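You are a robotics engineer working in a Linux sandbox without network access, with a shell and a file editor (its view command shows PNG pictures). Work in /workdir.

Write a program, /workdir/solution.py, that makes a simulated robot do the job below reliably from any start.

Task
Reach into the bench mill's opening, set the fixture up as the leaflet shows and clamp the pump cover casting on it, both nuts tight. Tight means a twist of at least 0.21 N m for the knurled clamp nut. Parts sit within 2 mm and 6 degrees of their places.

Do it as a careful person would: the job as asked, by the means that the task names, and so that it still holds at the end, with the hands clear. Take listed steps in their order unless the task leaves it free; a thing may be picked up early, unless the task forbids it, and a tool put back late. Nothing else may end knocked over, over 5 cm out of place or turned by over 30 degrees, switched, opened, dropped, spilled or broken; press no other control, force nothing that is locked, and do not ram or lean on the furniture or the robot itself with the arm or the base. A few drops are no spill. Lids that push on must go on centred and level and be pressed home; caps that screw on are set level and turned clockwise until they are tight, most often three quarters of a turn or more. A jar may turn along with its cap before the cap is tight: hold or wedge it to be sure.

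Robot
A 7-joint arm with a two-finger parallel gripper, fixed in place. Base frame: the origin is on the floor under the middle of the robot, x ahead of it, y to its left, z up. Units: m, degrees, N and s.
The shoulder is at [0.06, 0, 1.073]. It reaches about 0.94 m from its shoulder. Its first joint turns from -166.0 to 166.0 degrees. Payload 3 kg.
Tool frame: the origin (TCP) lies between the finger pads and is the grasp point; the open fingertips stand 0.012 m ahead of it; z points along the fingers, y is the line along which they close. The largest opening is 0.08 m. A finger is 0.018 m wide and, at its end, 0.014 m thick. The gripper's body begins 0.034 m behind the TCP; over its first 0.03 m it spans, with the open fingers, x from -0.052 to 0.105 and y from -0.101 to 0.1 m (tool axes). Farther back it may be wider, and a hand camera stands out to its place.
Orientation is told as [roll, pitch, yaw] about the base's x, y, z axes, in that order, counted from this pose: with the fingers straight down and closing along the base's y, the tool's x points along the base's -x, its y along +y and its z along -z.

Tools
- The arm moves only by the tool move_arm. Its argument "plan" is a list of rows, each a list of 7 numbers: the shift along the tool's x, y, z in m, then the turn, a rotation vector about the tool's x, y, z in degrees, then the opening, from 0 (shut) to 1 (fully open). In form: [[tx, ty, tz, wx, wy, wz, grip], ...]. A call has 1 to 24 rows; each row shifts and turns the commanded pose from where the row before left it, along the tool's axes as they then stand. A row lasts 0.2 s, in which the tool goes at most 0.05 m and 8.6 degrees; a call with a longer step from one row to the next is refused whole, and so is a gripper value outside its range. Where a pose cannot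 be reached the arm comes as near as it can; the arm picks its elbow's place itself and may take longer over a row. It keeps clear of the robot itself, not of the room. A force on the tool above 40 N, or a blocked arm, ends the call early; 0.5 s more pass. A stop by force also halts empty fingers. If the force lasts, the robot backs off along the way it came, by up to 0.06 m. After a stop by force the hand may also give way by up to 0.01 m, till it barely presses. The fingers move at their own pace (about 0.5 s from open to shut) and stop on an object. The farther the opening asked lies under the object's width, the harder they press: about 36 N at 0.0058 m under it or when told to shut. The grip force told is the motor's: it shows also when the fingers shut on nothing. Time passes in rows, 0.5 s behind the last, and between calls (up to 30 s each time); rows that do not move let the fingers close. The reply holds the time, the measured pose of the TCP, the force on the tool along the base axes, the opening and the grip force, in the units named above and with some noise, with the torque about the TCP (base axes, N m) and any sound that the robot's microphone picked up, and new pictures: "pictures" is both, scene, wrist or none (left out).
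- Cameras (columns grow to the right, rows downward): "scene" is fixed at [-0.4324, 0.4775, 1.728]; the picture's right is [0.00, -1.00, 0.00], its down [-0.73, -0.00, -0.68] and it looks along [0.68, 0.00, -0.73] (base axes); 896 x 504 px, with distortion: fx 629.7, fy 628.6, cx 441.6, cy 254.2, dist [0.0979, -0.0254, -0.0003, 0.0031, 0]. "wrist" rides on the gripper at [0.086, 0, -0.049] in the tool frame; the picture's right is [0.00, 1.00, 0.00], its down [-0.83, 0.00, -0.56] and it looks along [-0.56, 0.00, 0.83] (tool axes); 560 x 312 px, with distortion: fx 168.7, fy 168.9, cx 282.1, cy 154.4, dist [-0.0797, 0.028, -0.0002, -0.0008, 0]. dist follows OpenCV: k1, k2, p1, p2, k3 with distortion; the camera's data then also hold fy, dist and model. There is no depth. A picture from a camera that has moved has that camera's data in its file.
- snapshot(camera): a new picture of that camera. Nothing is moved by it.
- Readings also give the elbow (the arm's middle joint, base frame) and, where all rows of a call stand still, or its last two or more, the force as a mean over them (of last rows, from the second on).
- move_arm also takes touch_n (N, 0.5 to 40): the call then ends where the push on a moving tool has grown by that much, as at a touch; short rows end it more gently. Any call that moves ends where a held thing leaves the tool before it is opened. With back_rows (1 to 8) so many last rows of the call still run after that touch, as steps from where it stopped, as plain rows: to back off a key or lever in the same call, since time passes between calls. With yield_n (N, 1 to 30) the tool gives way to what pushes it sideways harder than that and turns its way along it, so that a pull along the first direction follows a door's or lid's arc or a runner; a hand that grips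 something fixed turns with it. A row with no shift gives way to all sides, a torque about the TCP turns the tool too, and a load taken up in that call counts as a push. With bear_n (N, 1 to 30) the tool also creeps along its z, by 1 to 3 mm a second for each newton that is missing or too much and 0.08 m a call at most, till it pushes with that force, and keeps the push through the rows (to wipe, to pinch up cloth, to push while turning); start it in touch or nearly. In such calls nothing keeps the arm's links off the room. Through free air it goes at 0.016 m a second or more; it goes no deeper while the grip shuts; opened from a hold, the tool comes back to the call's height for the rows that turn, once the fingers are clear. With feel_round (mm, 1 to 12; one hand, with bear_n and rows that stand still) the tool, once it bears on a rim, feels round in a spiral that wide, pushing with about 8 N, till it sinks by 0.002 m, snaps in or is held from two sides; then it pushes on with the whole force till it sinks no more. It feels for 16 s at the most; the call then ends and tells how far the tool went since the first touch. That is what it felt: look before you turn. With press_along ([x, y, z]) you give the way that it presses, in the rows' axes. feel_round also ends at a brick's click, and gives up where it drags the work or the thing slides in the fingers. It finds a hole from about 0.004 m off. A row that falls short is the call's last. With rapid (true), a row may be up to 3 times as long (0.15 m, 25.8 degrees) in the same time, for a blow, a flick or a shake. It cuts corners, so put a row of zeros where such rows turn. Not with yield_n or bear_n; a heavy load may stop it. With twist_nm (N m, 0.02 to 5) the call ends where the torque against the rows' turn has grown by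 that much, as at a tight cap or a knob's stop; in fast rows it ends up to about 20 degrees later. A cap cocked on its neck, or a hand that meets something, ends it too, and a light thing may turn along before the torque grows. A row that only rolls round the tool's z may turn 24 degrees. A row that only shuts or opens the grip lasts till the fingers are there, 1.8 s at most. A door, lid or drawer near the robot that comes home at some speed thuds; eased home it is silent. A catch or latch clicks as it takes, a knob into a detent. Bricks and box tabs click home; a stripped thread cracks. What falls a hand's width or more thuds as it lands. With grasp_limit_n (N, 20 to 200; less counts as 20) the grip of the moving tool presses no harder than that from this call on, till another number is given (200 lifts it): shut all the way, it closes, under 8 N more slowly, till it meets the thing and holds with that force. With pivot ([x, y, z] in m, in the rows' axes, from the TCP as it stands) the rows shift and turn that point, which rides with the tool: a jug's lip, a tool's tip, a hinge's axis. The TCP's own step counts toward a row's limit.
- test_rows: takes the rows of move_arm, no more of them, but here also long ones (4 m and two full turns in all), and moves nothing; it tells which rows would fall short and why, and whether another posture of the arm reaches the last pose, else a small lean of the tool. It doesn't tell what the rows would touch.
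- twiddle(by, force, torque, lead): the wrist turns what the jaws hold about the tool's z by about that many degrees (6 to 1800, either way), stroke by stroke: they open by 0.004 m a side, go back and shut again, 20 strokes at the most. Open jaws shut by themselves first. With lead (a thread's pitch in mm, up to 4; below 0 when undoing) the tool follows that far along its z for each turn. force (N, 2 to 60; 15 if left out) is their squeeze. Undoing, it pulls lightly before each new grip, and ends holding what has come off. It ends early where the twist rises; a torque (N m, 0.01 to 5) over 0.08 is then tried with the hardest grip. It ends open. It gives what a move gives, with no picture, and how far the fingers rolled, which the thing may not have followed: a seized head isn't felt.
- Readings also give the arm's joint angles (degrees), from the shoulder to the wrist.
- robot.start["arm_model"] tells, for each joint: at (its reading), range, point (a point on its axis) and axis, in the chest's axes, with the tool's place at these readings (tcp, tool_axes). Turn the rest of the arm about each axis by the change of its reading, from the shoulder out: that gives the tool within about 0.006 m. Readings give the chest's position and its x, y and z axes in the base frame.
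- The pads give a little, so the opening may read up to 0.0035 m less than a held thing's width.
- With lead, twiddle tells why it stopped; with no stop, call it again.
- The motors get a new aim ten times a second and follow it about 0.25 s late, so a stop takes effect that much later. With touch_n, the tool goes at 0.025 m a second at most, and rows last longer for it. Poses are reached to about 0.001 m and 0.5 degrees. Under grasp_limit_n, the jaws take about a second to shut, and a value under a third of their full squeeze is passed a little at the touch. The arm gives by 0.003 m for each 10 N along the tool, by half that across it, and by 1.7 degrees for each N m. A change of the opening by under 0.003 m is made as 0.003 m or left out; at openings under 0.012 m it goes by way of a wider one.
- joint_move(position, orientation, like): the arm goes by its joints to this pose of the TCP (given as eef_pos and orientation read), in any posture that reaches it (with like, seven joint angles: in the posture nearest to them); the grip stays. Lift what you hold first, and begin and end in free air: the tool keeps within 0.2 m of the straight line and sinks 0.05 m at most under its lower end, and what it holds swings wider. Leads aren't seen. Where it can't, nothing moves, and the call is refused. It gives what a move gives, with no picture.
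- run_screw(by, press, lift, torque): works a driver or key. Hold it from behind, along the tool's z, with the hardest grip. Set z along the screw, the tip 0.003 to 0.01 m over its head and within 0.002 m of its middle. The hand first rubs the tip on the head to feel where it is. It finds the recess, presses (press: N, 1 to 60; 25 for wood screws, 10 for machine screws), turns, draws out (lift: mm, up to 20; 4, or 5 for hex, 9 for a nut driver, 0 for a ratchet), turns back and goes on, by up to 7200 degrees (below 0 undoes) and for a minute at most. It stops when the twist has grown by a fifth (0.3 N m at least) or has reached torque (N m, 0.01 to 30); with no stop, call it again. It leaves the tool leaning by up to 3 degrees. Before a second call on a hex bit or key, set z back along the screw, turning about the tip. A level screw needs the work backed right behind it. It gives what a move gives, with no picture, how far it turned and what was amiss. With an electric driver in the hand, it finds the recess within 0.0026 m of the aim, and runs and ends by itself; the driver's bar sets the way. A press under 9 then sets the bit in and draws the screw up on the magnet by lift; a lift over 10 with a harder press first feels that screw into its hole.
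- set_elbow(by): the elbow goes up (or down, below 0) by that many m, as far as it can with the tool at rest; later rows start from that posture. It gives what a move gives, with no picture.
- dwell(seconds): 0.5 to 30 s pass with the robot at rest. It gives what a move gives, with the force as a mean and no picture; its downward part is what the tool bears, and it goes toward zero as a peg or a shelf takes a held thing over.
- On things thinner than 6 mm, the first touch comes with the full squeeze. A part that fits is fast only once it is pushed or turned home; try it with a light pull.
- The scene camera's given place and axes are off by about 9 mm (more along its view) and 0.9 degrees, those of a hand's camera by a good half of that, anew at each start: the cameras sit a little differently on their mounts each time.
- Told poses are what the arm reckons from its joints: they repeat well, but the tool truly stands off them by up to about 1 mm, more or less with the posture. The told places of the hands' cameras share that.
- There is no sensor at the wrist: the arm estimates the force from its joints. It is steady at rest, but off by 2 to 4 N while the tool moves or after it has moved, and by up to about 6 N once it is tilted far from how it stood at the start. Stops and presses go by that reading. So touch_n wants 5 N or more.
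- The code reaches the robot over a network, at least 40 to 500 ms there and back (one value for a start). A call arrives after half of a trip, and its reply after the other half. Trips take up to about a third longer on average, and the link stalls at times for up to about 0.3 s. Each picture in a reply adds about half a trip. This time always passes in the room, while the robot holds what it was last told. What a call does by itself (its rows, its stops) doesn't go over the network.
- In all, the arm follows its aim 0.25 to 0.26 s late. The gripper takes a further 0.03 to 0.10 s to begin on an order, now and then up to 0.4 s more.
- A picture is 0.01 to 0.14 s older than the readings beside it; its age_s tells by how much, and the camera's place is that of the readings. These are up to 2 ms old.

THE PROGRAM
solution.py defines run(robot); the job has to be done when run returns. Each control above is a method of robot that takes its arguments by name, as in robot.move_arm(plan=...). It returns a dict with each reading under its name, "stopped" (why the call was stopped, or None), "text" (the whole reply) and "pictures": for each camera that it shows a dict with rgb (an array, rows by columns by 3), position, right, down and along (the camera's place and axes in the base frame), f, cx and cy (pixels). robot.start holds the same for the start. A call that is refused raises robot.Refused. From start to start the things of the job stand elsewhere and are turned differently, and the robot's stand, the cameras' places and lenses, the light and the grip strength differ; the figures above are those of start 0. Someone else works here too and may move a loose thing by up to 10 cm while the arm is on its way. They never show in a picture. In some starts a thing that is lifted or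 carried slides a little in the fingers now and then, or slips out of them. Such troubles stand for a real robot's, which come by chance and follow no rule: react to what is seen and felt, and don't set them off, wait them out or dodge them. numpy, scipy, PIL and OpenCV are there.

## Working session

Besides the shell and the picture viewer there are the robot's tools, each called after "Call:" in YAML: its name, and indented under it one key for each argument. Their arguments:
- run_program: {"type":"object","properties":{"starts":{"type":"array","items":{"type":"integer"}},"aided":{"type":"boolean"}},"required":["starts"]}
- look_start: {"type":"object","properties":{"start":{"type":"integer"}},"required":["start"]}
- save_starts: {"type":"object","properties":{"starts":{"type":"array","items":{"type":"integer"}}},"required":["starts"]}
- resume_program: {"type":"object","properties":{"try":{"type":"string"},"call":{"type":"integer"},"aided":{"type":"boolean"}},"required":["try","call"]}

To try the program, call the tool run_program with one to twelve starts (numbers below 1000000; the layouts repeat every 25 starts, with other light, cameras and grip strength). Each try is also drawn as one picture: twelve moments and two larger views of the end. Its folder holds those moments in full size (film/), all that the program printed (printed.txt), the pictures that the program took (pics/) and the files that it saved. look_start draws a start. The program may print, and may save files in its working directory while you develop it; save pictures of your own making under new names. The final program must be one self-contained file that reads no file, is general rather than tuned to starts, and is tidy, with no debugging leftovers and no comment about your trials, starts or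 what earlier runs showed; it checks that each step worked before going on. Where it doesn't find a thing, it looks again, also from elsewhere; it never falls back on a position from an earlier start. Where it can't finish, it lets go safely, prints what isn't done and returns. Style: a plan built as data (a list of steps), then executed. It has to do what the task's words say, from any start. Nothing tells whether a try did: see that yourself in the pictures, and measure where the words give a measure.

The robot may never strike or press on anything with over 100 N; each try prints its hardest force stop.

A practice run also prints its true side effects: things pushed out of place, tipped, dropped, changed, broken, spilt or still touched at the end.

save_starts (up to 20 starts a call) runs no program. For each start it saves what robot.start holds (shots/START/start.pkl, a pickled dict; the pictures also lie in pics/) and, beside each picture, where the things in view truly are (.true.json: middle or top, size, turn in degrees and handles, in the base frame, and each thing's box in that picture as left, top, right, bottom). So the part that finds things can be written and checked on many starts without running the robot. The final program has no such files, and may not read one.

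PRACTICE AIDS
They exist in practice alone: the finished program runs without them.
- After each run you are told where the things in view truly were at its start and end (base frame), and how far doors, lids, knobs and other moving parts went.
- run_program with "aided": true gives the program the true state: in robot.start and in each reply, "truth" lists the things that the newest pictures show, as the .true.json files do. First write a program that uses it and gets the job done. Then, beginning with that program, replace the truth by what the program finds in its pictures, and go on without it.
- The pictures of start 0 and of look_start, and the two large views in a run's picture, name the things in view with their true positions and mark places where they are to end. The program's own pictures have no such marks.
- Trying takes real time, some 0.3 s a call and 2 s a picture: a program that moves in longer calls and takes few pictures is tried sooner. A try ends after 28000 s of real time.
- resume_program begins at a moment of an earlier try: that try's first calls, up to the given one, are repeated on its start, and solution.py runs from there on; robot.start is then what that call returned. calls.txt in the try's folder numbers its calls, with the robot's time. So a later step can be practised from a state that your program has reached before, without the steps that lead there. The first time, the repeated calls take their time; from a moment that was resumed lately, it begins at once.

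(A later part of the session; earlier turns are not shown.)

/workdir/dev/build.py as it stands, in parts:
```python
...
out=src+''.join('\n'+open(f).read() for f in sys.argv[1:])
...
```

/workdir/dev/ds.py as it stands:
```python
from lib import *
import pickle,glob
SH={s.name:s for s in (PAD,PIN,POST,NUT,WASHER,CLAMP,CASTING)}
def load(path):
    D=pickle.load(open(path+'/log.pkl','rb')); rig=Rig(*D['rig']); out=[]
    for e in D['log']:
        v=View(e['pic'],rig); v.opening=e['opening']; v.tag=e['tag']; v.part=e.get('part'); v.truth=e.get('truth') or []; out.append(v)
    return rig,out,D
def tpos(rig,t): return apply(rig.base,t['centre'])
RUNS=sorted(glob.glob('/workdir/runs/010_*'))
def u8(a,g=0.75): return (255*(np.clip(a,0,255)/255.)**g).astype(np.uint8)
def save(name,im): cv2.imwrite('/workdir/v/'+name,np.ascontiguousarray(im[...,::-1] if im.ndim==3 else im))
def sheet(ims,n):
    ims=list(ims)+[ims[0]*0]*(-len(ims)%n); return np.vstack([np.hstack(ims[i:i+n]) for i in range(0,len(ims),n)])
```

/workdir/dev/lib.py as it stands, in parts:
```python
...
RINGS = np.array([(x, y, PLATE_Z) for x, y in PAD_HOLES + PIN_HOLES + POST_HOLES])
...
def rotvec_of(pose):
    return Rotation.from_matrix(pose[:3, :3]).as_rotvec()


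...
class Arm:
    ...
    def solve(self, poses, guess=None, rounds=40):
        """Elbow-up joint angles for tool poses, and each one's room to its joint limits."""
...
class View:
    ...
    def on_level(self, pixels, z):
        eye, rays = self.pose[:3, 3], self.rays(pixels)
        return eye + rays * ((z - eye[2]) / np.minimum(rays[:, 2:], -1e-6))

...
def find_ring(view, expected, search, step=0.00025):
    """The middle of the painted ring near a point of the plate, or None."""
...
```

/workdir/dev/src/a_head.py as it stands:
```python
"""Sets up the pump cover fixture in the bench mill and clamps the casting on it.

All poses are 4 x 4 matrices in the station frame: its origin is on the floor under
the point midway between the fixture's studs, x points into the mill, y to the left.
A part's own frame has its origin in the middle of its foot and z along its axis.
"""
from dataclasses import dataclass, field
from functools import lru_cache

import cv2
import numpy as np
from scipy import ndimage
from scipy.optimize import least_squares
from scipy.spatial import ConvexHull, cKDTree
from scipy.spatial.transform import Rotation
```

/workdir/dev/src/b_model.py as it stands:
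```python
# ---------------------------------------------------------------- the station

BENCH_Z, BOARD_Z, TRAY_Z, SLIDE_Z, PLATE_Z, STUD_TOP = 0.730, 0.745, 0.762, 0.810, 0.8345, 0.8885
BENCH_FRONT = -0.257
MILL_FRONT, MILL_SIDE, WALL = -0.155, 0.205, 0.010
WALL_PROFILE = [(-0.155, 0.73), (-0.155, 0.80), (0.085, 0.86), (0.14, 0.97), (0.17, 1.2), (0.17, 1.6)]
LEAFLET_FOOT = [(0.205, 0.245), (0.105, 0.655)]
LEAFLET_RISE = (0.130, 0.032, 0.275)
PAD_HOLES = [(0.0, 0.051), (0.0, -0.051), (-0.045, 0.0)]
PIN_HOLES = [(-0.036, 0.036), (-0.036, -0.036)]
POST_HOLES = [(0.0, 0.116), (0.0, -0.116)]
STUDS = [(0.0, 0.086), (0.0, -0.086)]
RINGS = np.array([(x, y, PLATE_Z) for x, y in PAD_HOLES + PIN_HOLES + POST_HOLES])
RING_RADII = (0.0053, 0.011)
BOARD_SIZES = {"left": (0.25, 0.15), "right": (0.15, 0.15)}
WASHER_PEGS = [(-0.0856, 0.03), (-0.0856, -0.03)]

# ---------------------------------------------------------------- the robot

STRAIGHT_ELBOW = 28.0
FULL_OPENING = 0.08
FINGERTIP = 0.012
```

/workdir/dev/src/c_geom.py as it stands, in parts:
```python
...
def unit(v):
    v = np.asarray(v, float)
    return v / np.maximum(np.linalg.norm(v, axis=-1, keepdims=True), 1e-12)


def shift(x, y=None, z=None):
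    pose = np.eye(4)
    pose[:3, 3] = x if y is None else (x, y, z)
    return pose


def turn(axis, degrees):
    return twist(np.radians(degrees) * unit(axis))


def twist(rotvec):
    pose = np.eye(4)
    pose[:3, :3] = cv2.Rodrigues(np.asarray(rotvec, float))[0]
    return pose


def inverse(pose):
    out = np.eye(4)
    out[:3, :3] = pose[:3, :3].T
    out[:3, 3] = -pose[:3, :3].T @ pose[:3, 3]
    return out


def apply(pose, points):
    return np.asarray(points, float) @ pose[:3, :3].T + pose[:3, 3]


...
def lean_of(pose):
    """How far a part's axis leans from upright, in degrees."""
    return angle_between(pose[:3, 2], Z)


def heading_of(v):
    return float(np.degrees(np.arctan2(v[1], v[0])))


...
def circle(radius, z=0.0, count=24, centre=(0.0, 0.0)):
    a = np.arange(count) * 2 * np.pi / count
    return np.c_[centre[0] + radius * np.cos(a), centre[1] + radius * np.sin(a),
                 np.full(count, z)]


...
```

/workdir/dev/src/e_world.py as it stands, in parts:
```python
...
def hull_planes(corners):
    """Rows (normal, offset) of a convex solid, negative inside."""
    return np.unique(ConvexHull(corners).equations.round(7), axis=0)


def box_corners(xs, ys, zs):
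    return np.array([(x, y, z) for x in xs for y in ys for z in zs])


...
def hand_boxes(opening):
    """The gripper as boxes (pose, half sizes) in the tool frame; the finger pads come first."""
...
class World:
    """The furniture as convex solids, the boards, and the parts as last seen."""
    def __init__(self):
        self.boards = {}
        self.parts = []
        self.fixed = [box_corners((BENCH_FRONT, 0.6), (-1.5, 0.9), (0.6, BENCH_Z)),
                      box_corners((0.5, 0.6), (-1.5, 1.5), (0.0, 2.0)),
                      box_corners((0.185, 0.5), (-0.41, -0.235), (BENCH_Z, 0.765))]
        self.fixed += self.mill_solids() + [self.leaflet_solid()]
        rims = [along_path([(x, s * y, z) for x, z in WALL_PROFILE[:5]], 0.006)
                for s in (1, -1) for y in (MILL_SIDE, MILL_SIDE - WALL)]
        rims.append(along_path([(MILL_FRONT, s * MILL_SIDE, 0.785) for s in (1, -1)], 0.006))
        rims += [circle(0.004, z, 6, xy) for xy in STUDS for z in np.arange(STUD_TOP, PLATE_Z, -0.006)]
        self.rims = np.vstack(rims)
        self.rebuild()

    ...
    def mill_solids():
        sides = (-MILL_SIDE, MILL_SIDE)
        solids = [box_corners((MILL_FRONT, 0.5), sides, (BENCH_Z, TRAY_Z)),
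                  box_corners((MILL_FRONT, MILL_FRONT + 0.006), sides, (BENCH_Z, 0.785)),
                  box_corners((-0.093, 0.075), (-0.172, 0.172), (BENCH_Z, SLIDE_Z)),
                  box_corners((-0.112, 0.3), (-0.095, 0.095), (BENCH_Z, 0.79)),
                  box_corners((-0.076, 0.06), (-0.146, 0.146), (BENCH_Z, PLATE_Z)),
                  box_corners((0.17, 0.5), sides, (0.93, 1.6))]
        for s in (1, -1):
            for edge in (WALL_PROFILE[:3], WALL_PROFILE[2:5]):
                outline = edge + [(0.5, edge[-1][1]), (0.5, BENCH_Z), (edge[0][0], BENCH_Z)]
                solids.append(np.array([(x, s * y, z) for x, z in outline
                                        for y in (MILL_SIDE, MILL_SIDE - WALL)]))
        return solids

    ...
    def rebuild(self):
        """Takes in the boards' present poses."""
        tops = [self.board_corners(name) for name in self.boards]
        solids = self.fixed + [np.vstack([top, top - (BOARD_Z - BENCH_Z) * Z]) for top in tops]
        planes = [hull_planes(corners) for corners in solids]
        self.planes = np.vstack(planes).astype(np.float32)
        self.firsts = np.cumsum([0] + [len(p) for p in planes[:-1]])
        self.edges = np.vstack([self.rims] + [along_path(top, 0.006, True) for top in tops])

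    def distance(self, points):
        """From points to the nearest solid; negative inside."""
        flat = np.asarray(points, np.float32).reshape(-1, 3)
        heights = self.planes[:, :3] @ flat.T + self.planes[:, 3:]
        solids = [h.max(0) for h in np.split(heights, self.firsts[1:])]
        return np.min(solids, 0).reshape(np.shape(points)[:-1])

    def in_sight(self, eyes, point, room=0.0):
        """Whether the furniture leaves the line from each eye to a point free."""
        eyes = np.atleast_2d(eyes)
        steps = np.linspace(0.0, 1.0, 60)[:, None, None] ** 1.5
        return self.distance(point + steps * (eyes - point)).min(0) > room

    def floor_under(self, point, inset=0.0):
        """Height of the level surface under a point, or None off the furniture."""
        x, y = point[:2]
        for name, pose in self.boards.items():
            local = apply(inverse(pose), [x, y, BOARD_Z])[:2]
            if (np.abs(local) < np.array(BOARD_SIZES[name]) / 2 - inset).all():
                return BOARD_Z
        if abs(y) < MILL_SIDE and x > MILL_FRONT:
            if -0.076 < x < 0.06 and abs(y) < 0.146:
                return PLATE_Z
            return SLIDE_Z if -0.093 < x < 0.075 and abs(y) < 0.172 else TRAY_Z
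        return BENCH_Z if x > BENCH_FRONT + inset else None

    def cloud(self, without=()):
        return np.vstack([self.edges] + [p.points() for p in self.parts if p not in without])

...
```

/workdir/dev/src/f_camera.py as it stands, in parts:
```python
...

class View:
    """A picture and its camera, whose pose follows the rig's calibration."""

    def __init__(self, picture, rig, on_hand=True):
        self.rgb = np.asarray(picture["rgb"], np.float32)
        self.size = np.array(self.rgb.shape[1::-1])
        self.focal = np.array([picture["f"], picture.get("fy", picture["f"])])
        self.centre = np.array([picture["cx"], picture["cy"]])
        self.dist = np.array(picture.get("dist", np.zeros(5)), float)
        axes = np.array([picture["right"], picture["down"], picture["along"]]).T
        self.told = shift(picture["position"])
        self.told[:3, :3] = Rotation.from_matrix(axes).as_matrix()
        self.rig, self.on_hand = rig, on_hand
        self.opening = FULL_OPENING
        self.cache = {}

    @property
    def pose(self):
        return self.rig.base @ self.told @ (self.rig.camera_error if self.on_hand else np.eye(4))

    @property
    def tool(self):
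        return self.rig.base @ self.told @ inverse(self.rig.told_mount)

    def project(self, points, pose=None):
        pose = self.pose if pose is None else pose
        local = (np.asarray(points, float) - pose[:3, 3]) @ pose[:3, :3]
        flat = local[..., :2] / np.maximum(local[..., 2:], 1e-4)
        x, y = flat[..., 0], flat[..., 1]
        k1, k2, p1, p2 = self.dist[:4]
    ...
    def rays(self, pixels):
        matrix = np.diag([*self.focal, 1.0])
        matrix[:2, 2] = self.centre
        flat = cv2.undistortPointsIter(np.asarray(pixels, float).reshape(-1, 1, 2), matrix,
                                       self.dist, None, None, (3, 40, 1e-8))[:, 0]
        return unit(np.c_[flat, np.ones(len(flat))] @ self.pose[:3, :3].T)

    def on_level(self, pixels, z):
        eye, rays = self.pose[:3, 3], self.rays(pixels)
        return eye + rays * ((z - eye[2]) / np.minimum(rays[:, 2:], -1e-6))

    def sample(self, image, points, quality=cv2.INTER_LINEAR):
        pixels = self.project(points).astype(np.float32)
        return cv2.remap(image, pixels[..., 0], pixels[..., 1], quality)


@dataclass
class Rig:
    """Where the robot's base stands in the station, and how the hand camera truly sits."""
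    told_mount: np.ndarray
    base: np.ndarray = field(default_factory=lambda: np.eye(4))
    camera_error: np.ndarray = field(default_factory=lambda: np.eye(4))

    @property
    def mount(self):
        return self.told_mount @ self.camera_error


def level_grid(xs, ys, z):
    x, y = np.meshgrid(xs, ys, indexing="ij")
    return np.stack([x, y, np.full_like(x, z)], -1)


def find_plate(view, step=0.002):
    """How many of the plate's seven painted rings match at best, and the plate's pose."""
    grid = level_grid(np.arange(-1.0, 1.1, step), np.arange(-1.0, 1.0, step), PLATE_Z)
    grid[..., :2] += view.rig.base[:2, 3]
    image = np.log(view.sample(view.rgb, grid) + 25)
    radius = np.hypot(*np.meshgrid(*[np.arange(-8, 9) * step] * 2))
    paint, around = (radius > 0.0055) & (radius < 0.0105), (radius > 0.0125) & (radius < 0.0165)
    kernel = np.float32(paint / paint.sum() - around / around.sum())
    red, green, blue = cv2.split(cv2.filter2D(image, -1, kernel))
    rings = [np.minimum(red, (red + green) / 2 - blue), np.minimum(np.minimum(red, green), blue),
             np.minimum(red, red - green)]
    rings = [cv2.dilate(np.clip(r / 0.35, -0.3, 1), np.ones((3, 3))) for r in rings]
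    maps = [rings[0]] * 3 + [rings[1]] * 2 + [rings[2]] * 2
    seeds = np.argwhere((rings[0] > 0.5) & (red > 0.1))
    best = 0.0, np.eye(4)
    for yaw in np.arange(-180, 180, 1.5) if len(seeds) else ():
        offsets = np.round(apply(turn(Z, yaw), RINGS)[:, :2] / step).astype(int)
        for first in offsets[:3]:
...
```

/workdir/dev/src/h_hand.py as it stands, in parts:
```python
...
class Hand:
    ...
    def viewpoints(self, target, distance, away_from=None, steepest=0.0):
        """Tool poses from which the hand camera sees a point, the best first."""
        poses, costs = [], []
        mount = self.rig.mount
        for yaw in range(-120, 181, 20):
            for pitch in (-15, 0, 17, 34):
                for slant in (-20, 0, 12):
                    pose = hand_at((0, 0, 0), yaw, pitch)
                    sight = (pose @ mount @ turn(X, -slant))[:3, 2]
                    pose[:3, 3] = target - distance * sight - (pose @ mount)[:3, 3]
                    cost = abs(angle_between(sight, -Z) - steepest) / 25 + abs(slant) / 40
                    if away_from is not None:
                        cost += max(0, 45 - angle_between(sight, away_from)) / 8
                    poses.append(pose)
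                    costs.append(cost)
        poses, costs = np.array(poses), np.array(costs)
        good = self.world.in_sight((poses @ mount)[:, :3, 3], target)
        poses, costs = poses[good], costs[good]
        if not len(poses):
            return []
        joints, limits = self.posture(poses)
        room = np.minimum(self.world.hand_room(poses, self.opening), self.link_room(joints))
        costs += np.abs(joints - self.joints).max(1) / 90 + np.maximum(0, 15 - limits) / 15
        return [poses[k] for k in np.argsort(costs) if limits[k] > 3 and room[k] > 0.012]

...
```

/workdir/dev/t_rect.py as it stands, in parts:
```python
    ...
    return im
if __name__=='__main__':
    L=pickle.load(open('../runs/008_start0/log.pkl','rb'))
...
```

```bash
cd /workdir/dev; python - <<'EOF'
s=open('src/e_world.py').read()
s=s.replace('''def box_corners(xs, ys, zs):''','''class Solids:
    """Convex solids, each given by its planes."""

    def __init__(self, solids):
        self.each = list(solids)
        self.planes = np.vstack(self.each).astype(np.float32)
        self.firsts = np.cumsum([0] + [len(planes) for planes in self.each[:-1]])

    def heights(self, points):
        return self.planes[:, :3] @ np.float32(points).reshape(-1, 3).T + self.planes[:, 3:]

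    def largest(self, values):
        return np.array([v.max(0) for v in np.split(values, self.firsts[1:])])

    def distance(self, points):
        """From points to the nearest solid; negative inside."""
        return self.largest(self.heights(points)).min(0).reshape(np.shape(points)[:-1])

    def hide(self, eye, points):
        """For each point, whether the straight line to it from the eye cuts a solid."""
        near, far = self.heights(eye) - 0.0002, self.heights(points) - 0.0002
        near, far = near + 0.0004, far + 0.0004
        crossing = near / np.where(near == far, 1e-9, near - far)
        enters = np.where(near > 0, np.where(far < 0, crossing, 2), 0)
        leaves = np.where((near <= 0) & (far > 0), crossing, 1)
        return (self.largest(enters) < -self.largest(-leaves)).any(0)


def moved_planes(planes, pose):
    return planes @ inverse(pose)


def box_corners(xs, ys, zs):''')
s=s.replace('''        near, far = self.heights(eye) - 0.0002, self.heights(points) - 0.0002
        near, far = near + 0.0004, far + 0.0004
''','''        near, far = self.heights(eye) + 0.0002, self.heights(points) + 0.0002
''')
a=s.index("        planes = [hull_planes(corners) for corners in solids]"); b=s.index("        self.edges = np.vstack([self.rims]")
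s=s[:a]+"        self.solids = Solids(hull_planes(corners) for corners in solids)\n"+s[b:]
a=s.index('''    def distance(self, points):
        """From points to the nearest solid; negative inside."""
        flat'''); b=s.index("    def floor_under")
s=s[:a]+'''    def distance(self, points):
        return self.solids.distance(points)

'''+s[b:]
a=s.index("    def floor_under"); b=s.index("    def cloud")
s=s[:a]+'''    def floor_under(self, points):
        """Height of the level surface under each point."""
        x, y = np.moveaxis(np.asarray(points)[..., :2], -1, 0)
        z = np.full(x.shape, BENCH_Z)
        for name, pose in self.boards.items():
            local = apply(inverse(pose), np.stack([x, y, z], -1))[..., :2]
            z[(np.abs(local) < np.array(BOARD_SIZES[name]) / 2).all(-1)] = BOARD_Z
        for xs, half_width, height in MILL_LEVELS:
            z[(x > xs[0]) & (x < xs[1]) & (np.abs(y) < half_width)] = height
        return z

'''+s[b:]
a=s.index("        solids = [box_corners((MILL_FRONT, 0.5), sides"); b=s.index("        for s in (1, -1):\n            for edge")
s=s[:a]+'''        solids = [box_corners(xs, (-y, y), (BENCH_Z, z)) for xs, y, z in MILL_LEVELS]
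        solids += [box_corners((MILL_FRONT, MILL_FRONT + 0.006), sides, (BENCH_Z, LIP_Z)),
                   box_corners((0.17, 0.5), sides, (0.93, 1.6))]
'''+s[b:]
s=s.replace("s * MILL_SIDE, 0.785)","s * MILL_SIDE, LIP_Z)")
open('src/e_world.py','w').write(s)
s=open('src/b_model.py').read()
s=s.replace("BENCH_Z, BOARD_Z, TRAY_Z, SLIDE_Z, PLATE_Z, STUD_TOP = 0.730, 0.745, 0.762, 0.810, 0.8345, 0.8885","BENCH_Z, BOARD_Z, LIP_Z, PLATE_Z, STUD_TOP = 0.730, 0.745, 0.785, 0.8345, 0.8885")
s=s.replace("WALL_PROFILE =","""MILL_LEVELS = [((MILL_FRONT, 0.5), MILL_SIDE, 0.762), ((-0.112, 0.3), 0.095, 0.79),
               ((-0.093, 0.075), 0.172, 0.81), ((-0.076, 0.06), 0.146, PLATE_Z)]
WALL_PROFILE =""")
open('src/b_model.py','w').write(s)
s=open('src/h_hand.py').read()
s=s.replace("good = self.world.in_sight((poses @ mount)[:, :3, 3], target)","good = ~self.world.solids.hide(target, (poses @ mount)[:, :3, 3])")
open('src/h_hand.py','w').write(s)
s=open('src/f_camera.py').read()
s=s.replace('''    @property
    def tool(self):''','''    @property
    def eye(self):
        return self.pose[:3, 3]

    @property
    def tool(self):''')
s=s.replace("        self.cache = {}\n","")
s=s.replace('''    def sample(self, image, points, quality=cv2.INTER_LINEAR):
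        pixels = self.project(points).astype(np.float32)
        return cv2.remap(image, pixels[..., 0], pixels[..., 1], quality)
''','''    def sample(self, image, points, quality=cv2.INTER_LINEAR):
        return read(image, self.project(points), quality)

    def frames(self, points, border=4):
        """Whether points fall within the picture."""
        pixels = self.project(points)
        ahead = unit(points - self.eye) @ self.pose[:3, 2] > 0.4
        return ahead & ((pixels > border) & (pixels < self.size - border)).all(-1)

    @cached_property
    def hand(self):
        """The planes of the gripper's boxes, grown a little, as they stood for this picture."""
        return [moved_planes(np.c_[np.vstack([np.eye(3), -np.eye(3)]), -np.tile(half + grown, 2)],
                             self.tool @ pose)
                for (pose, half), grown in zip(hand_boxes(self.opening), [0.001] * 2 + [0.003] * 6)]

    @cached_property
    def slopes(self):
        """Colour gradients along columns and rows, in units of what stands out of the grain."""
        smooth = cv2.GaussianBlur(np.sqrt(self.rgb + 10), (0, 0), 0.6)
        slopes = np.array([cv2.Scharr(smooth, -1, *order) for order in ((1, 0), (0, 1))])
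        return slopes / (3 * np.median(np.sqrt((slopes ** 2).sum((0, 3)))))

    @cached_property
    def inks(self):
        """For each colour of part, how well every pixel fits it, from 0 to 1."""
        colour = np.log(cv2.GaussianBlur(self.rgb, (0, 0), 0.8) + 12) - self.rig.bench_colour
        red, blue = colour[..., 0] - colour[..., 1], colour[..., 2] - colour[..., 1]
        light = colour.mean(2)
        neutral = ramp(blue, 0.03, 0.08) * ramp(red, 0.35, 0.2)
        x, y = self.slopes
        xx, xy, yy = (cv2.GaussianBlur(p.sum(2), (0, 0), 2.5) for p in (x * x, x * y, y * y))
        corners = (xx + yy) / 2 - 1.1 * np.hypot((xx - yy) / 2, xy)
        return {"brass": ramp(blue, -0.15, -0.4), "red": ramp(red, 0.4, 0.7),
                "black": np.maximum(neutral * ramp(light, 0.2, -0.3), ramp(light, -1.0, -1.4)),
                "grey": neutral * ramp(light, -1.2, -0.7),
                "white": ramp(red, 0.03, 0.06) * ramp(blue, -0.02, 0.01) * ramp(light, -0.3, 0.1),
                "steel": ramp(np.sqrt(np.maximum(corners, 0)), 0.25, 1.0)}
''')
s=s.replace('''class View:''','''def read(image, pixels, quality=cv2.INTER_LINEAR):
    pixels = np.float32(pixels)
    return cv2.remap(image, pixels[..., 0], pixels[..., 1], quality)


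def ramp(values, zero, one):
    return np.float32(np.clip((values - zero) / (one - zero), 0, 1))


class View:''')
s=s.replace("    camera_error: np.ndarray = field(default_factory=lambda: np.eye(4))\n","    camera_error: np.ndarray = field(default_factory=lambda: np.eye(4))\n    bench_colour: np.ndarray = None\n")
s=s.replace("        eye, rays = self.pose[:3, 3], self.rays(pixels)\n        return eye + rays * ((z - eye[2])","        rays = self.rays(pixels)\n        return self.eye + rays * ((z - self.eye[2])")
open('src/f_camera.py','w').write(s)
s=open('src/a_head.py').read().replace("import lru_cache","import cached_property, lru_cache"); open('src/a_head.py','w').write(s)
EOF
cat > src/g_shapes.py <<'EOF'
# ---------------------------------------------------------------- the parts' shapes

def drum(*profile):
    """A convex solid of revolution through rings given as (radius, height) in mm."""
    return np.vstack([circle(radius / 1000, z / 1000, 32) for radius, z in profile])


def slab(outline, thickness):
    """A convex prism on an outline given in mm."""
    return np.array([(x, y, z) for x, y in outline for z in (0, thickness)]) / 1000


def lump_edges(corners, step):
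    """Rows (middle, span, one face's normal, the other's) for short pieces of a solid's edges."""
    hull, rows = ConvexHull(corners), []
    for face, others in enumerate(hull.neighbors):
        for k, other in enumerate(others):
            normals = hull.equations[[face, other], :3]
            if other > face and normals[0] @ normals[1] < 0.9999:
                a, b = corners[np.delete(hull.simplices[face], k)]
                count = int(np.linalg.norm(b - a) / step) + 1
                rows += [(a + (b - a) * (n + 0.5) / count, (b - a) / count, *normals)
                         for n in range(count)]
    return np.array(rows)


def hole_edges(x, y, z, radius):
    """Rows like those of lump_edges for the mouth of a hole in a level face."""
    rim = circle(radius, z, 20, (x, y))
    normal = np.tile(Z if z else -Z, (20, 1))
    return np.stack([rim, (np.roll(rim, 1, 0) - np.roll(rim, -1, 0)) / 2, normal, normal], 1)


class Shape:
    """A part as convex lumps, of which the first `painted` ones show its colour.

    Grips are the stretches (bottom, top, width) that the fingers may take; holes are
    (x, y, z, radius); both are given in mm.
    """

    def __init__(self, name, colour, lumps, grips=(), holes=(), painted=2, spins=True):
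        self.name, self.colour, self.lumps, self.spins = name, colour, lumps, spins
        self.grips = np.array(grips) / 1000
        self.holes = np.reshape(holes, (-1, 4)) / 1000
        self.corners = np.vstack(lumps)
        self.height = self.corners[:, 2].max()
        self.middle = np.array([0, 0, self.height / 2])
        self.reach = np.linalg.norm(self.corners - self.middle, axis=1).max()
        self.solids = Solids(hull_planes(lump) for lump in lumps)
        self.painted = Solids(self.solids.each[:painted]) if painted else None
        pieces = [lump_edges(lump, max(0.002, self.reach / 20)) for lump in lumps]
        self.edges = np.vstack(pieces + [hole_edges(*hole) for hole in self.holes])
        order = np.arange(len(self.edges))
        self.edge_painted = order < sum(map(len, pieces[:painted]))
        self.edge_sharp = ((self.edges[:, 2] * self.edges[:, 3]).sum(1) < 0.7) | (
            order >= sum(map(len, pieces)))
        cells = np.round(self.edges[:, 0] / 0.004)
        self.points = self.edges[np.unique(cells, axis=0, return_index=True)[1], 0]


SPIGOT = drum((5, 0), (5, 10))
PAD = Shape("brass rest pad", "brass", [SPIGOT, drum((8, 10), (8, 24))], grips=[(10, 24, 16)])
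PIN = Shape("locating pin", "steel",
            [SPIGOT, drum((7, 10), (7, 22)), drum((4.7, 22), (4.7, 37), (3.3, 41))],
            grips=[(10, 22, 14), (22, 37, 9.4)], painted=0)
POST = Shape("heel post", "red",
             [drum((9, 10), (9, 32)), SPIGOT, drum((3.7, 32), (3.7, 38), (2.5, 41))],
             grips=[(10, 32, 18)], painted=1)
NUT = Shape("knurled clamp nut", "brass", [drum((8.2, 0), (8.2, 7)), drum((15, 7), (15, 19))],
            grips=[(7, 19, 30)], holes=[(0, 0, 0, 4.3), (0, 0, 19, 4.3)])
WASHER = Shape("thick washer", "steel", [drum((11.5, 0), (11.5, 5))],
               grips=[(0, 5, 23)], holes=[(0, 0, 5, 4.6)], painted=0)
CLAMP = Shape("strap clamp", "black",
              [slab([(-41, -12), (30.4, -12), (41, -9), (41, 9), (30.4, 12), (-41, 12)], 12)],
              grips=[(0, 12, 24)], holes=[(-29, 0, 0, 4.3), (-29, 0, 12, 4.3)], spins=False)
CASTING = Shape("pump cover casting", "grey",
                [slab([(-16.3, -64), (-42.5, -44.2), (-50.6, 0), (-42.7, 44), (-20.8, 62.1),
                       (19.4, 64), (35.1, 50.4), (46.2, 12.7), (39.5, -39.1), (20, -64)], 8),
                 drum((21, 8), (21, 30))],
                grips=[(15, 30, 42)], spins=False,
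                holes=[(-28, 36, 8, 5.4), (-28, -36, 8, 5.4), (0, 0, 30, 13)])
BOARDS = {name: Shape("parts board", "white", [slab(np.multiply(size, 500) * SQUARE, 15)], spins=False)
          for name, size in BOARD_SIZES.items()}


@dataclass(eq=False)
class Part:
    shape: Shape
    pose: np.ndarray
    score: float = 0.0
    fitted: bool = False

    @property
    def middle(self):
        return apply(self.pose, self.shape.middle)

    def points(self):
        return apply(self.pose, self.shape.points)

    def planes(self):
        return [moved_planes(planes, self.pose) for planes in self.shape.solids.each]


EOF
sed -i 's/^FINGERS_DOWN = .*/&\nSQUARE = np.array([(1, 1), (1, -1), (-1, -1), (-1, 1)])/' src/c_geom.py
cat > src/g_vision.py <<'EOF'
# ---------------------------------------------------------------- matching shapes to pictures

FREE = np.array([0.01, 0.01, 0.01, 0.3, 0.3, 0.3])
LEVEL = FREE * [1, 1, 1e-5, 1e-5, 1e-5, 1]
STEPS = np.arange(-12, 13) / 12


class Outline:
    """The edges of a posed shape that a view should show, and the picture's edges near them."""

    def __init__(self, shape, pose, view, blockers, search):
        eye = apply(inverse(pose), view.eye)
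        middle, span, one, other = shape.edges.swapaxes(0, 1)
        facing = [((eye - middle) * normal).sum(1) > 0 for normal in (one, other)]
        rim = facing[0] != facing[1]
        keep = np.flatnonzero(rim | (facing[0] & facing[1] & shape.edge_sharp))
        keep = keep[~shape.solids.hide(eye, middle[keep])]
        points = apply(pose, middle[keep])
        shown = view.frames(points) & ~blockers.hide(view.eye, points)
        self.share = shown.mean() if len(shown) else 0.0
        keep, self.points = keep[shown], points[shown]
        if len(keep) < 8:
            self.share = 0.0
            return
        pixels = view.project(self.points)
        self.lens = np.stack([view.project(self.points + 1e-4 * axis) - pixels
                              for axis in np.eye(3)], 2) / 1e-4
        along = np.einsum("nij,nj->ni", self.lens, span[keep] @ pose[:3, :3].T)
        outward = unit(one[keep] + other[keep])
        across = unit(along) @ [[0, 1], [-1, 0]]
        side = np.einsum("ni,nij,nj->n", across, self.lens, outward @ pose[:3, :3].T)
        across *= np.where(side < 0, -1, 1)[:, None]
        self.pull = np.einsum("ni,nij->nj", across, self.lens)
        self.weight = np.linalg.norm(along, axis=1) * np.where(rim[keep], 1.0, 0.6)
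        self.offsets = STEPS * max(3.0, search * np.median(np.linalg.norm(self.pull, axis=1)))
        lines = pixels[:, None] + self.offsets[:, None] * across[:, None]
        self.likely = self.edge_profile(view, lines, across)
        if shape.painted:
            beyond = middle[keep] + 0.0008 * outward
            outer = rim[keep] & shape.edge_painted[keep] & ~shape.painted.hide(eye, 2 * beyond - eye)
            inner_ink, outer_ink = (read(view.inks[shape.colour], lines + way * across[:, None])
                                    for way in (-2, 2))
            fits = inner_ink * (1 - 0.6 * outer_ink)
            self.likely *= np.where(outer[:, None], 0.15 + 0.85 * fits, 1)

    def edge_profile(self, view, lines, across):
        """Along each line, how surely an edge of the right direction crosses there."""
        x, y = (read(slope, lines) for slope in view.slopes)
        c, s = across.T[:, :, None, None]
        power = np.maximum(((x * c + y * s) ** 2 - (y * c - x * s) ** 2).sum(2), 1e-6)
        width = 2 * int(np.ceil(1.0 / (self.offsets[1] - self.offsets[0]))) + 1
        return power / (power + 1) * (power / ndimage.maximum_filter1d(power, width, 1)) ** 4

    def agreement(self):
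        near = np.exp(-0.5 * (self.offsets / 0.8) ** 2)
        return (self.likely * near).max(1)


class Matcher:
    """Fits poses of a shape to the edges in some views."""

    def __init__(self, world, shape, views, hiding=()):
        self.shape, self.views = shape, views
        fixed = world.solids.each + [planes for part in hiding for planes in part.planes()]
        self.blockers = [Solids(view.hand + fixed) for view in views]

    def outlines(self, pose, search):
        outlines = [Outline(self.shape, pose, view, blockers, search)
                    for view, blockers in zip(self.views, self.blockers)]
        return [outline for outline in outlines if outline.share > 0.15]

    def score(self, pose):
        """The share of the shape's edges that the pictures bear out."""
        outlines = self.outlines(pose, 0.0)
        borne = sum(o.share * np.average(o.agreement(), weights=o.weight) for o in outlines)
        return borne / max(sum(o.share for o in outlines), 0.4)

    def refine(self, pose, freedom, searches, axes=np.eye(3)):
        """Moves a pose onto the pictures' edges; freedom gives its play along and about axes."""
        for search in searches:
            outlines = self.outlines(pose, search)
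            if not outlines:
                break
            middle = apply(pose, self.shape.middle)
            lever = np.vstack([np.c_[o.pull @ axes, np.cross(o.points - middle, o.pull) @ axes]
                               for o in outlines]) * freedom
            likely = np.vstack([o.likely for o in outlines])
            offsets = np.vstack([np.tile(o.offsets, (len(o.likely), 1)) for o in outlines])
            weight = np.concatenate([o.weight for o in outlines])
            step = np.zeros(6)
            for spread in (0.6, 0.45, 0.35, 0.28, 0.22, 0.22):
                sigma = spread * offsets[:, -1:]
                belief = likely * np.exp(-0.5 * ((offsets - (lever @ step)[:, None]) / sigma) ** 2)
                total = belief.sum(1) + 1e-9
                trust = weight * total / (total + 0.5) / sigma[:, 0] ** 2
                aim = (belief * offsets).sum(1) / total
                step = np.linalg.solve((lever.T * trust) @ lever + 4 * np.eye(6), lever.T @ (trust * aim))
            move = (step * freedom).reshape(2, 3) @ axes.T
            pose = shift(middle + move[0]) @ twist(move[1]) @ shift(-middle) @ pose
        return pose


EOF
python build.py; cat > t_fit.py <<'EOF'
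from ds import *
import time
def world_of(rig,D):
    W=World()
    for t in D['truth']:
        if t['name']=='parts board':
            n='left' if t['size'][1]>0.2 else 'right'; W.boards[n]=rig.base@shift(*t['centre'][:2],BOARD_Z)@turn(Z,t['yaw']+90)
    W.rebuild(); return W
def bench_ref(V):
    g=level_grid(np.arange(-0.24,0.12,0.02),np.arange(0.42,0.55,0.02),BENCH_Z).reshape(-1,3)
    return np.median(np.vstack([np.log(v.sample(v.rgb,g[None])[0][v.frames(g)]+12) for v in V[:8]]),0)
def draw(v,shape,pose,bl,r=40,k=4):
    c=v.project(apply(pose,shape.middle)); im=u8(cv2.resize(cv2.getRectSubPix(v.rgb,(2*r,2*r),tuple(map(float,c))),None,fx=k,fy=k,interpolation=cv2.INTER_CUBIC))
    o=Outline(shape,pose,v,bl,0)
    if o.share:
        for p,a in zip((v.project(o.points)-c+r)*k-0.5,o.agreement()): cv2.circle(im,(int(round(p[0])),int(round(p[1]))),0 if k<3 else 1,(int(255*(1-a)),int(255*a),255 if a<.3 else 0),-1)
    return im
if __name__=='__main__':
  E={}; ims=[]
  for r in RUNS:
    rig,V,D=load(r); W=world_of(rig,D); rig.bench_colour=bench_ref(V)
    for i,v in enumerate(V):
        if v.tag!='near' or v.part['tilt']: continue
        vs=[v]+([V[i+1]] if i+1<len(V) and V[i+1].tag=='near2' else []); t=v.part; s=SH[t['name']]
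        if not any(u['name']==t['name'] and np.linalg.norm(np.subtract(u['centre'],t['centre']))<0.002 for u in vs[-1].truth): continue
        M=Matcher(W,s,vs); p=tpos(rig,t); p[2]=t['foot_top_z'][0]
        best=None
        for dy in ((0,180) if s is CLAMP else (0,90,180,270) if s is CASTING else (0,)):
            P0=shift(p)@turn(Z,t['yaw']+heading_of(rig.base[:,0])+dy)
            t0=time.time(); P=M.refine(shift(0.002,-0.002,0)@P0,LEVEL,(0.006,0.003,0.001)); dt=time.time()-t0; sc=M.score(P)
            if best is None or sc>best[0]: best=sc,P,dy
        sc,P,dy=best; F=M.refine(P,FREE,(0.002,0.001,0.001))
        E.setdefault(s.name,[]).append([*(P[:2,3]-p[:2])*1000,sc,M.score(F),lean_of(F),(apply(F,s.middle)-apply(P,s.middle))[2]*1000,dt*1000,dy])
        if len(E[s.name]) in (1,9): ims+=[draw(u,s,P,b,*((96,1.5) if s in(CLAMP,CASTING) else (36,4))) for u,b in zip(vs,M.blockers)]
  np.set_printoptions(linewidth=200,suppress=True)
  for k,a in E.items():
    a=np.array(a); print(f'{k:20s}',len(a),'mean',a.mean(0).round(2),'sd',a.std(0).round(2)[:6],'maxerr',np.hypot(a[:,0],a[:,1]).max().round(1),'minscore',a[:,2].min().round(2))
  save('a.png',sheet(ims,6))
EOF
python t_fit.py
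```

```text
locating pin         22 mean [ 0.07  0.15  0.45  0.53  2.25 -1.98 23.69  0.  ] sd [0.78 0.77 0.05 0.06 1.64 0.76] maxerr 1.8 minscore 0.37
brass rest pad       31 mean [ 0.23  0.13  0.62  0.74  1.75 -1.84 50.07  0.  ] sd [0.62 0.68 0.08 0.06 0.84 0.81] maxerr 1.9 minscore 0.45
heel post            22 mean [ 0.31 -0.04  0.6   0.66  1.12 -1.24 52.24  0.  ] sd [0.64 0.66 0.07 0.08 0.58 0.63] maxerr 1.7 minscore 0.49
thick washer         24 mean [-0.22  0.29  0.59  0.7  10.08 -4.52 11.44  0.  ] sd [0.92 0.98 0.12 0.12 4.99 5.87] maxerr 2.4 minscore 0.37
strap clamp          17 mean [  0.33   0.45   0.49   0.63   1.09  -1.68   7.97 180.  ] sd [0.74 0.79 0.09 0.11 0.74 0.74] maxerr 2.3 minscore 0.37
knurled clamp nut    17 mean [-0.18  0.12  0.58  0.73  3.38 -1.84 51.11  0.  ] sd [0.68 0.64 0.06 0.07 0.91 0.68] maxerr 1.9 minscore 0.47
pump cover casting   12 mean [ 0.41  0.33  0.53  0.61  0.72 -1.19 11.24 90.  ] sd [1.42 1.25 0.08 0.08 0.36 0.24] maxerr 2.9 minscore 0.39
```

View /workdir/v/a.png

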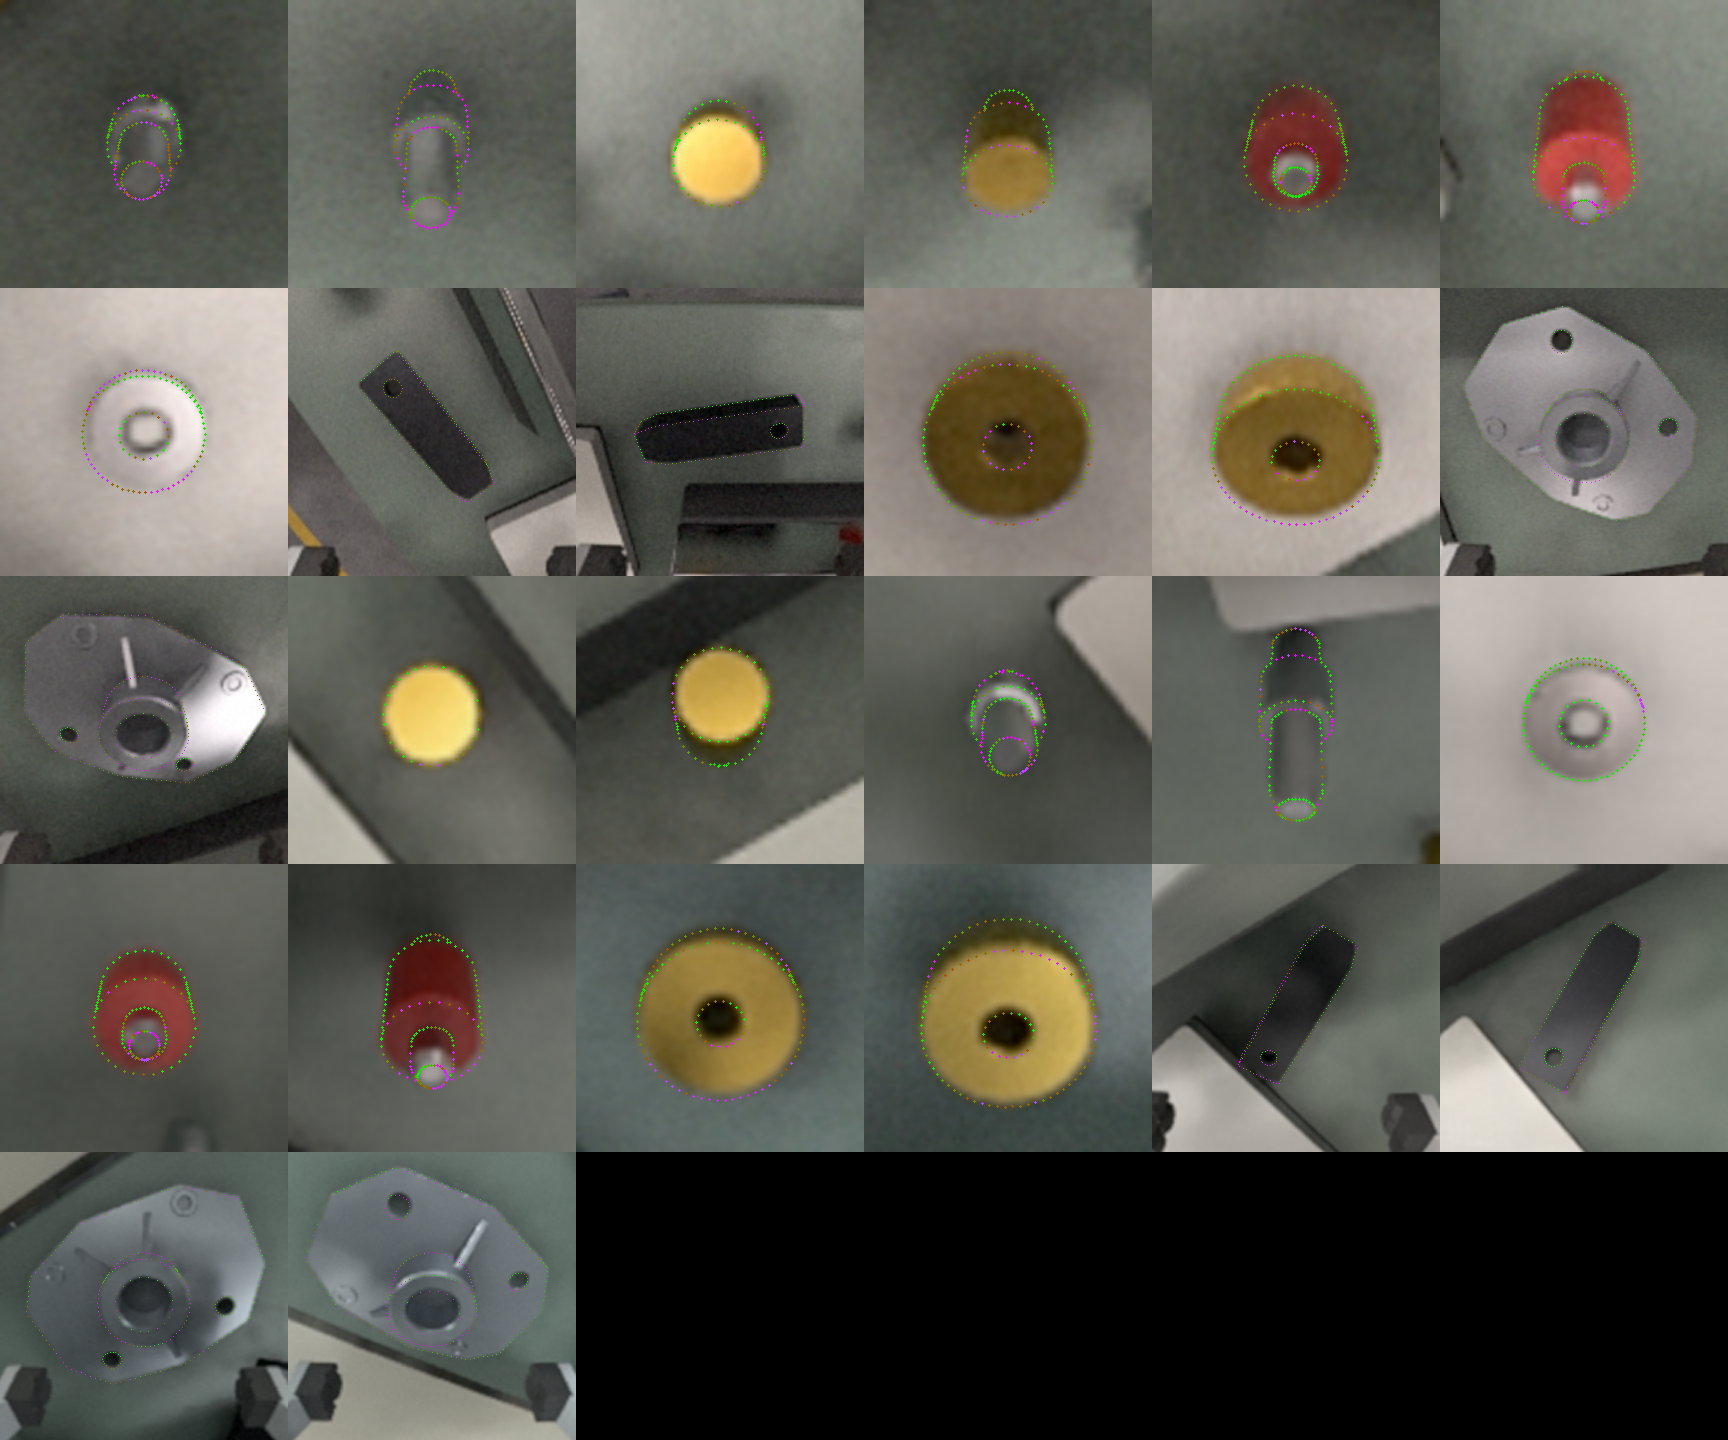

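```bash
cd /workdir/dev; cat > t_cal.py <<'EOF'
from ds import *
import json
def calviews(r,rig):
    out=[]
    for f in sorted(glob.glob(r+'/pics/*_wrist.json'))[1:6]:
        p=json.load(open(f)); p['rgb']=cv2.imread(f[:-4]+'png')[...,::-1]; out.append(View(p,rig))
    return out
if __name__=='__main__':
  np.set_printoptions(linewidth=200,suppress=True)
  RS=[];A=[]
  for r in RUNS:
    rig,V,D=load(r); vs=calviews(r,rig)
    seen=[(v,k,v.project(a)) for v in vs for k,ring in enumerate(RINGS) for a in [find_ring(v,ring,0.002)] if a is not None]
    b0=rig.base;c0=rig.camera_error
    def f(x,mode):
        rig.base=shift(*x[:2],0)@twist(x[2]*Z)@b0; rig.camera_error=shift(x[3:6])@twist(x[6:9])
        R=RINGS+[0,0,x[9]]; R[:,:2]*=1+x[10]*mode
        return np.r_[np.concatenate([v.project(R[k])-p for v,k,p in seen]),x[10]*1e-3,3*x[3:9]]
    x0=np.r_[0,0,0,c0[:3,3],rotvec_of(c0),0,0]
    s0=least_squares(f,x0,args=(0,),x_scale=0.01,loss='soft_l1',f_scale=0.3); s1=least_squares(f,x0,args=(1,),x_scale=0.01,loss='soft_l1',f_scale=0.3)
    print(r[-3:],len(seen),'cam',(c0[:3,3]*1e3).round(1),'rms0',f(x0,0).std().round(2),'| dz',(s0.x[9]*1e3).round(2),(s0.x[3:6]*1e3).round(1),s0.fun.std().round(2),'| dz,scale',(s1.x[9]*1e3).round(2),(s1.x[10]*100).round(2),(s1.x[3:6]*1e3).round(1),s1.fun.std().round(2))
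    f(s1.x,1)
    A.append([np.mean([v.on_level(p[None],PLATE_Z+s1.x[9])[0,:2] for v,j,p in seen if j==k],0) for k in range(7)])
  print((np.nanmean(A,0)*1e3).round(2).tolist())
EOF
python t_cal.py
```

```text
101 29 cam [-4.5 -8.3  6.6] rms0 0.22 | dz 1.46 [-4.4 -7.1  5.7] 0.15 | dz,scale -0.02 1.2 [-4.4 -7.7  5. ] 0.12
102 28 cam [  1.4  -4.9 -14.1] rms0 0.15 | dz 1.43 [  1.5  -3.6 -14.9] 0.09 | dz,scale 0.59 0.68 [  1.5  -3.9 -15.4] 0.08
104 30 cam [ 3.9 -0.8 -1.9] rms0 0.13 | dz 0.7 [ 3.9 -0.2 -2.3] 0.11 | dz,scale 1.57 -0.68 [ 3.9  0.1 -1.9] 0.1
107 31 cam [ 0.8 -0.8 -4.1] rms0 0.14 | dz 1.14 [ 0.8  0.2 -4.8] 0.11 | dz,scale 1.58 -0.35 [ 0.8  0.3 -4.6] 0.11
108 30 cam [2.7 3.3 3.4] rms0 0.1 | dz 0.42 [2.7 3.7 3.2] 0.09 | dz,scale 0.12 0.23 [2.7 3.6 3.1] 0.09
109 31 cam [-3.2  1.1  8.8] rms0 0.2 | dz 1.76 [-3.2  2.6  7.7] 0.12 | dz,scale 2.5 -0.57 [-3.2  2.9  7.9] 0.11
113 31 cam [3.3 0.3 6.8] rms0 0.19 | dz 1.61 [3.3 1.7 5.8] 0.12 | dz,scale 0.87 0.57 [3.4 1.4 5.5] 0.12
115 30 cam [ 2.7 -0.9 -1.1] rms0 0.14 | dz 1.3 [ 2.8  0.2 -1.9] 0.09 | dz,scale 1.26 0.03 [ 2.8  0.2 -2. ] 0.09
116 30 cam [ 0.1  2.6 -6.5] rms0 0.16 | dz 1.59 [ 0.2  4.  -7.5] 0.09 | dz,scale 1.55 0.03 [ 0.2  4.  -7.5] 0.09
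118 29 cam [-3.2 -2.9 -2. ] rms0 0.19 | dz 1.43 [-3.2 -1.7 -2.8] 0.14 | dz,scale 2.05 -0.5 [-3.2 -1.4 -2.5] 0.14
120 31 cam [3.4 1.  1.8] rms0 0.14 | dz 1.22 [3.5 2.1 1. ] 0.09 | dz,scale 1.8 -0.44 [3.5 2.3 1.2] 0.08
123 30 cam [-2.1 -1.7 -4.8] rms0 0.08 | dz -0.23 [-2.1 -1.9 -4.7] 0.08 | dz,scale -0.7 0.37 [-2.1 -2.1 -4.9] 0.07
[[0.03, 50.97], [0.0, -51.01], [-45.03, -0.03], [-36.02, 35.98], [-35.99, -36.04], [-0.06, 116.14], [-0.13, -116.06]]
```

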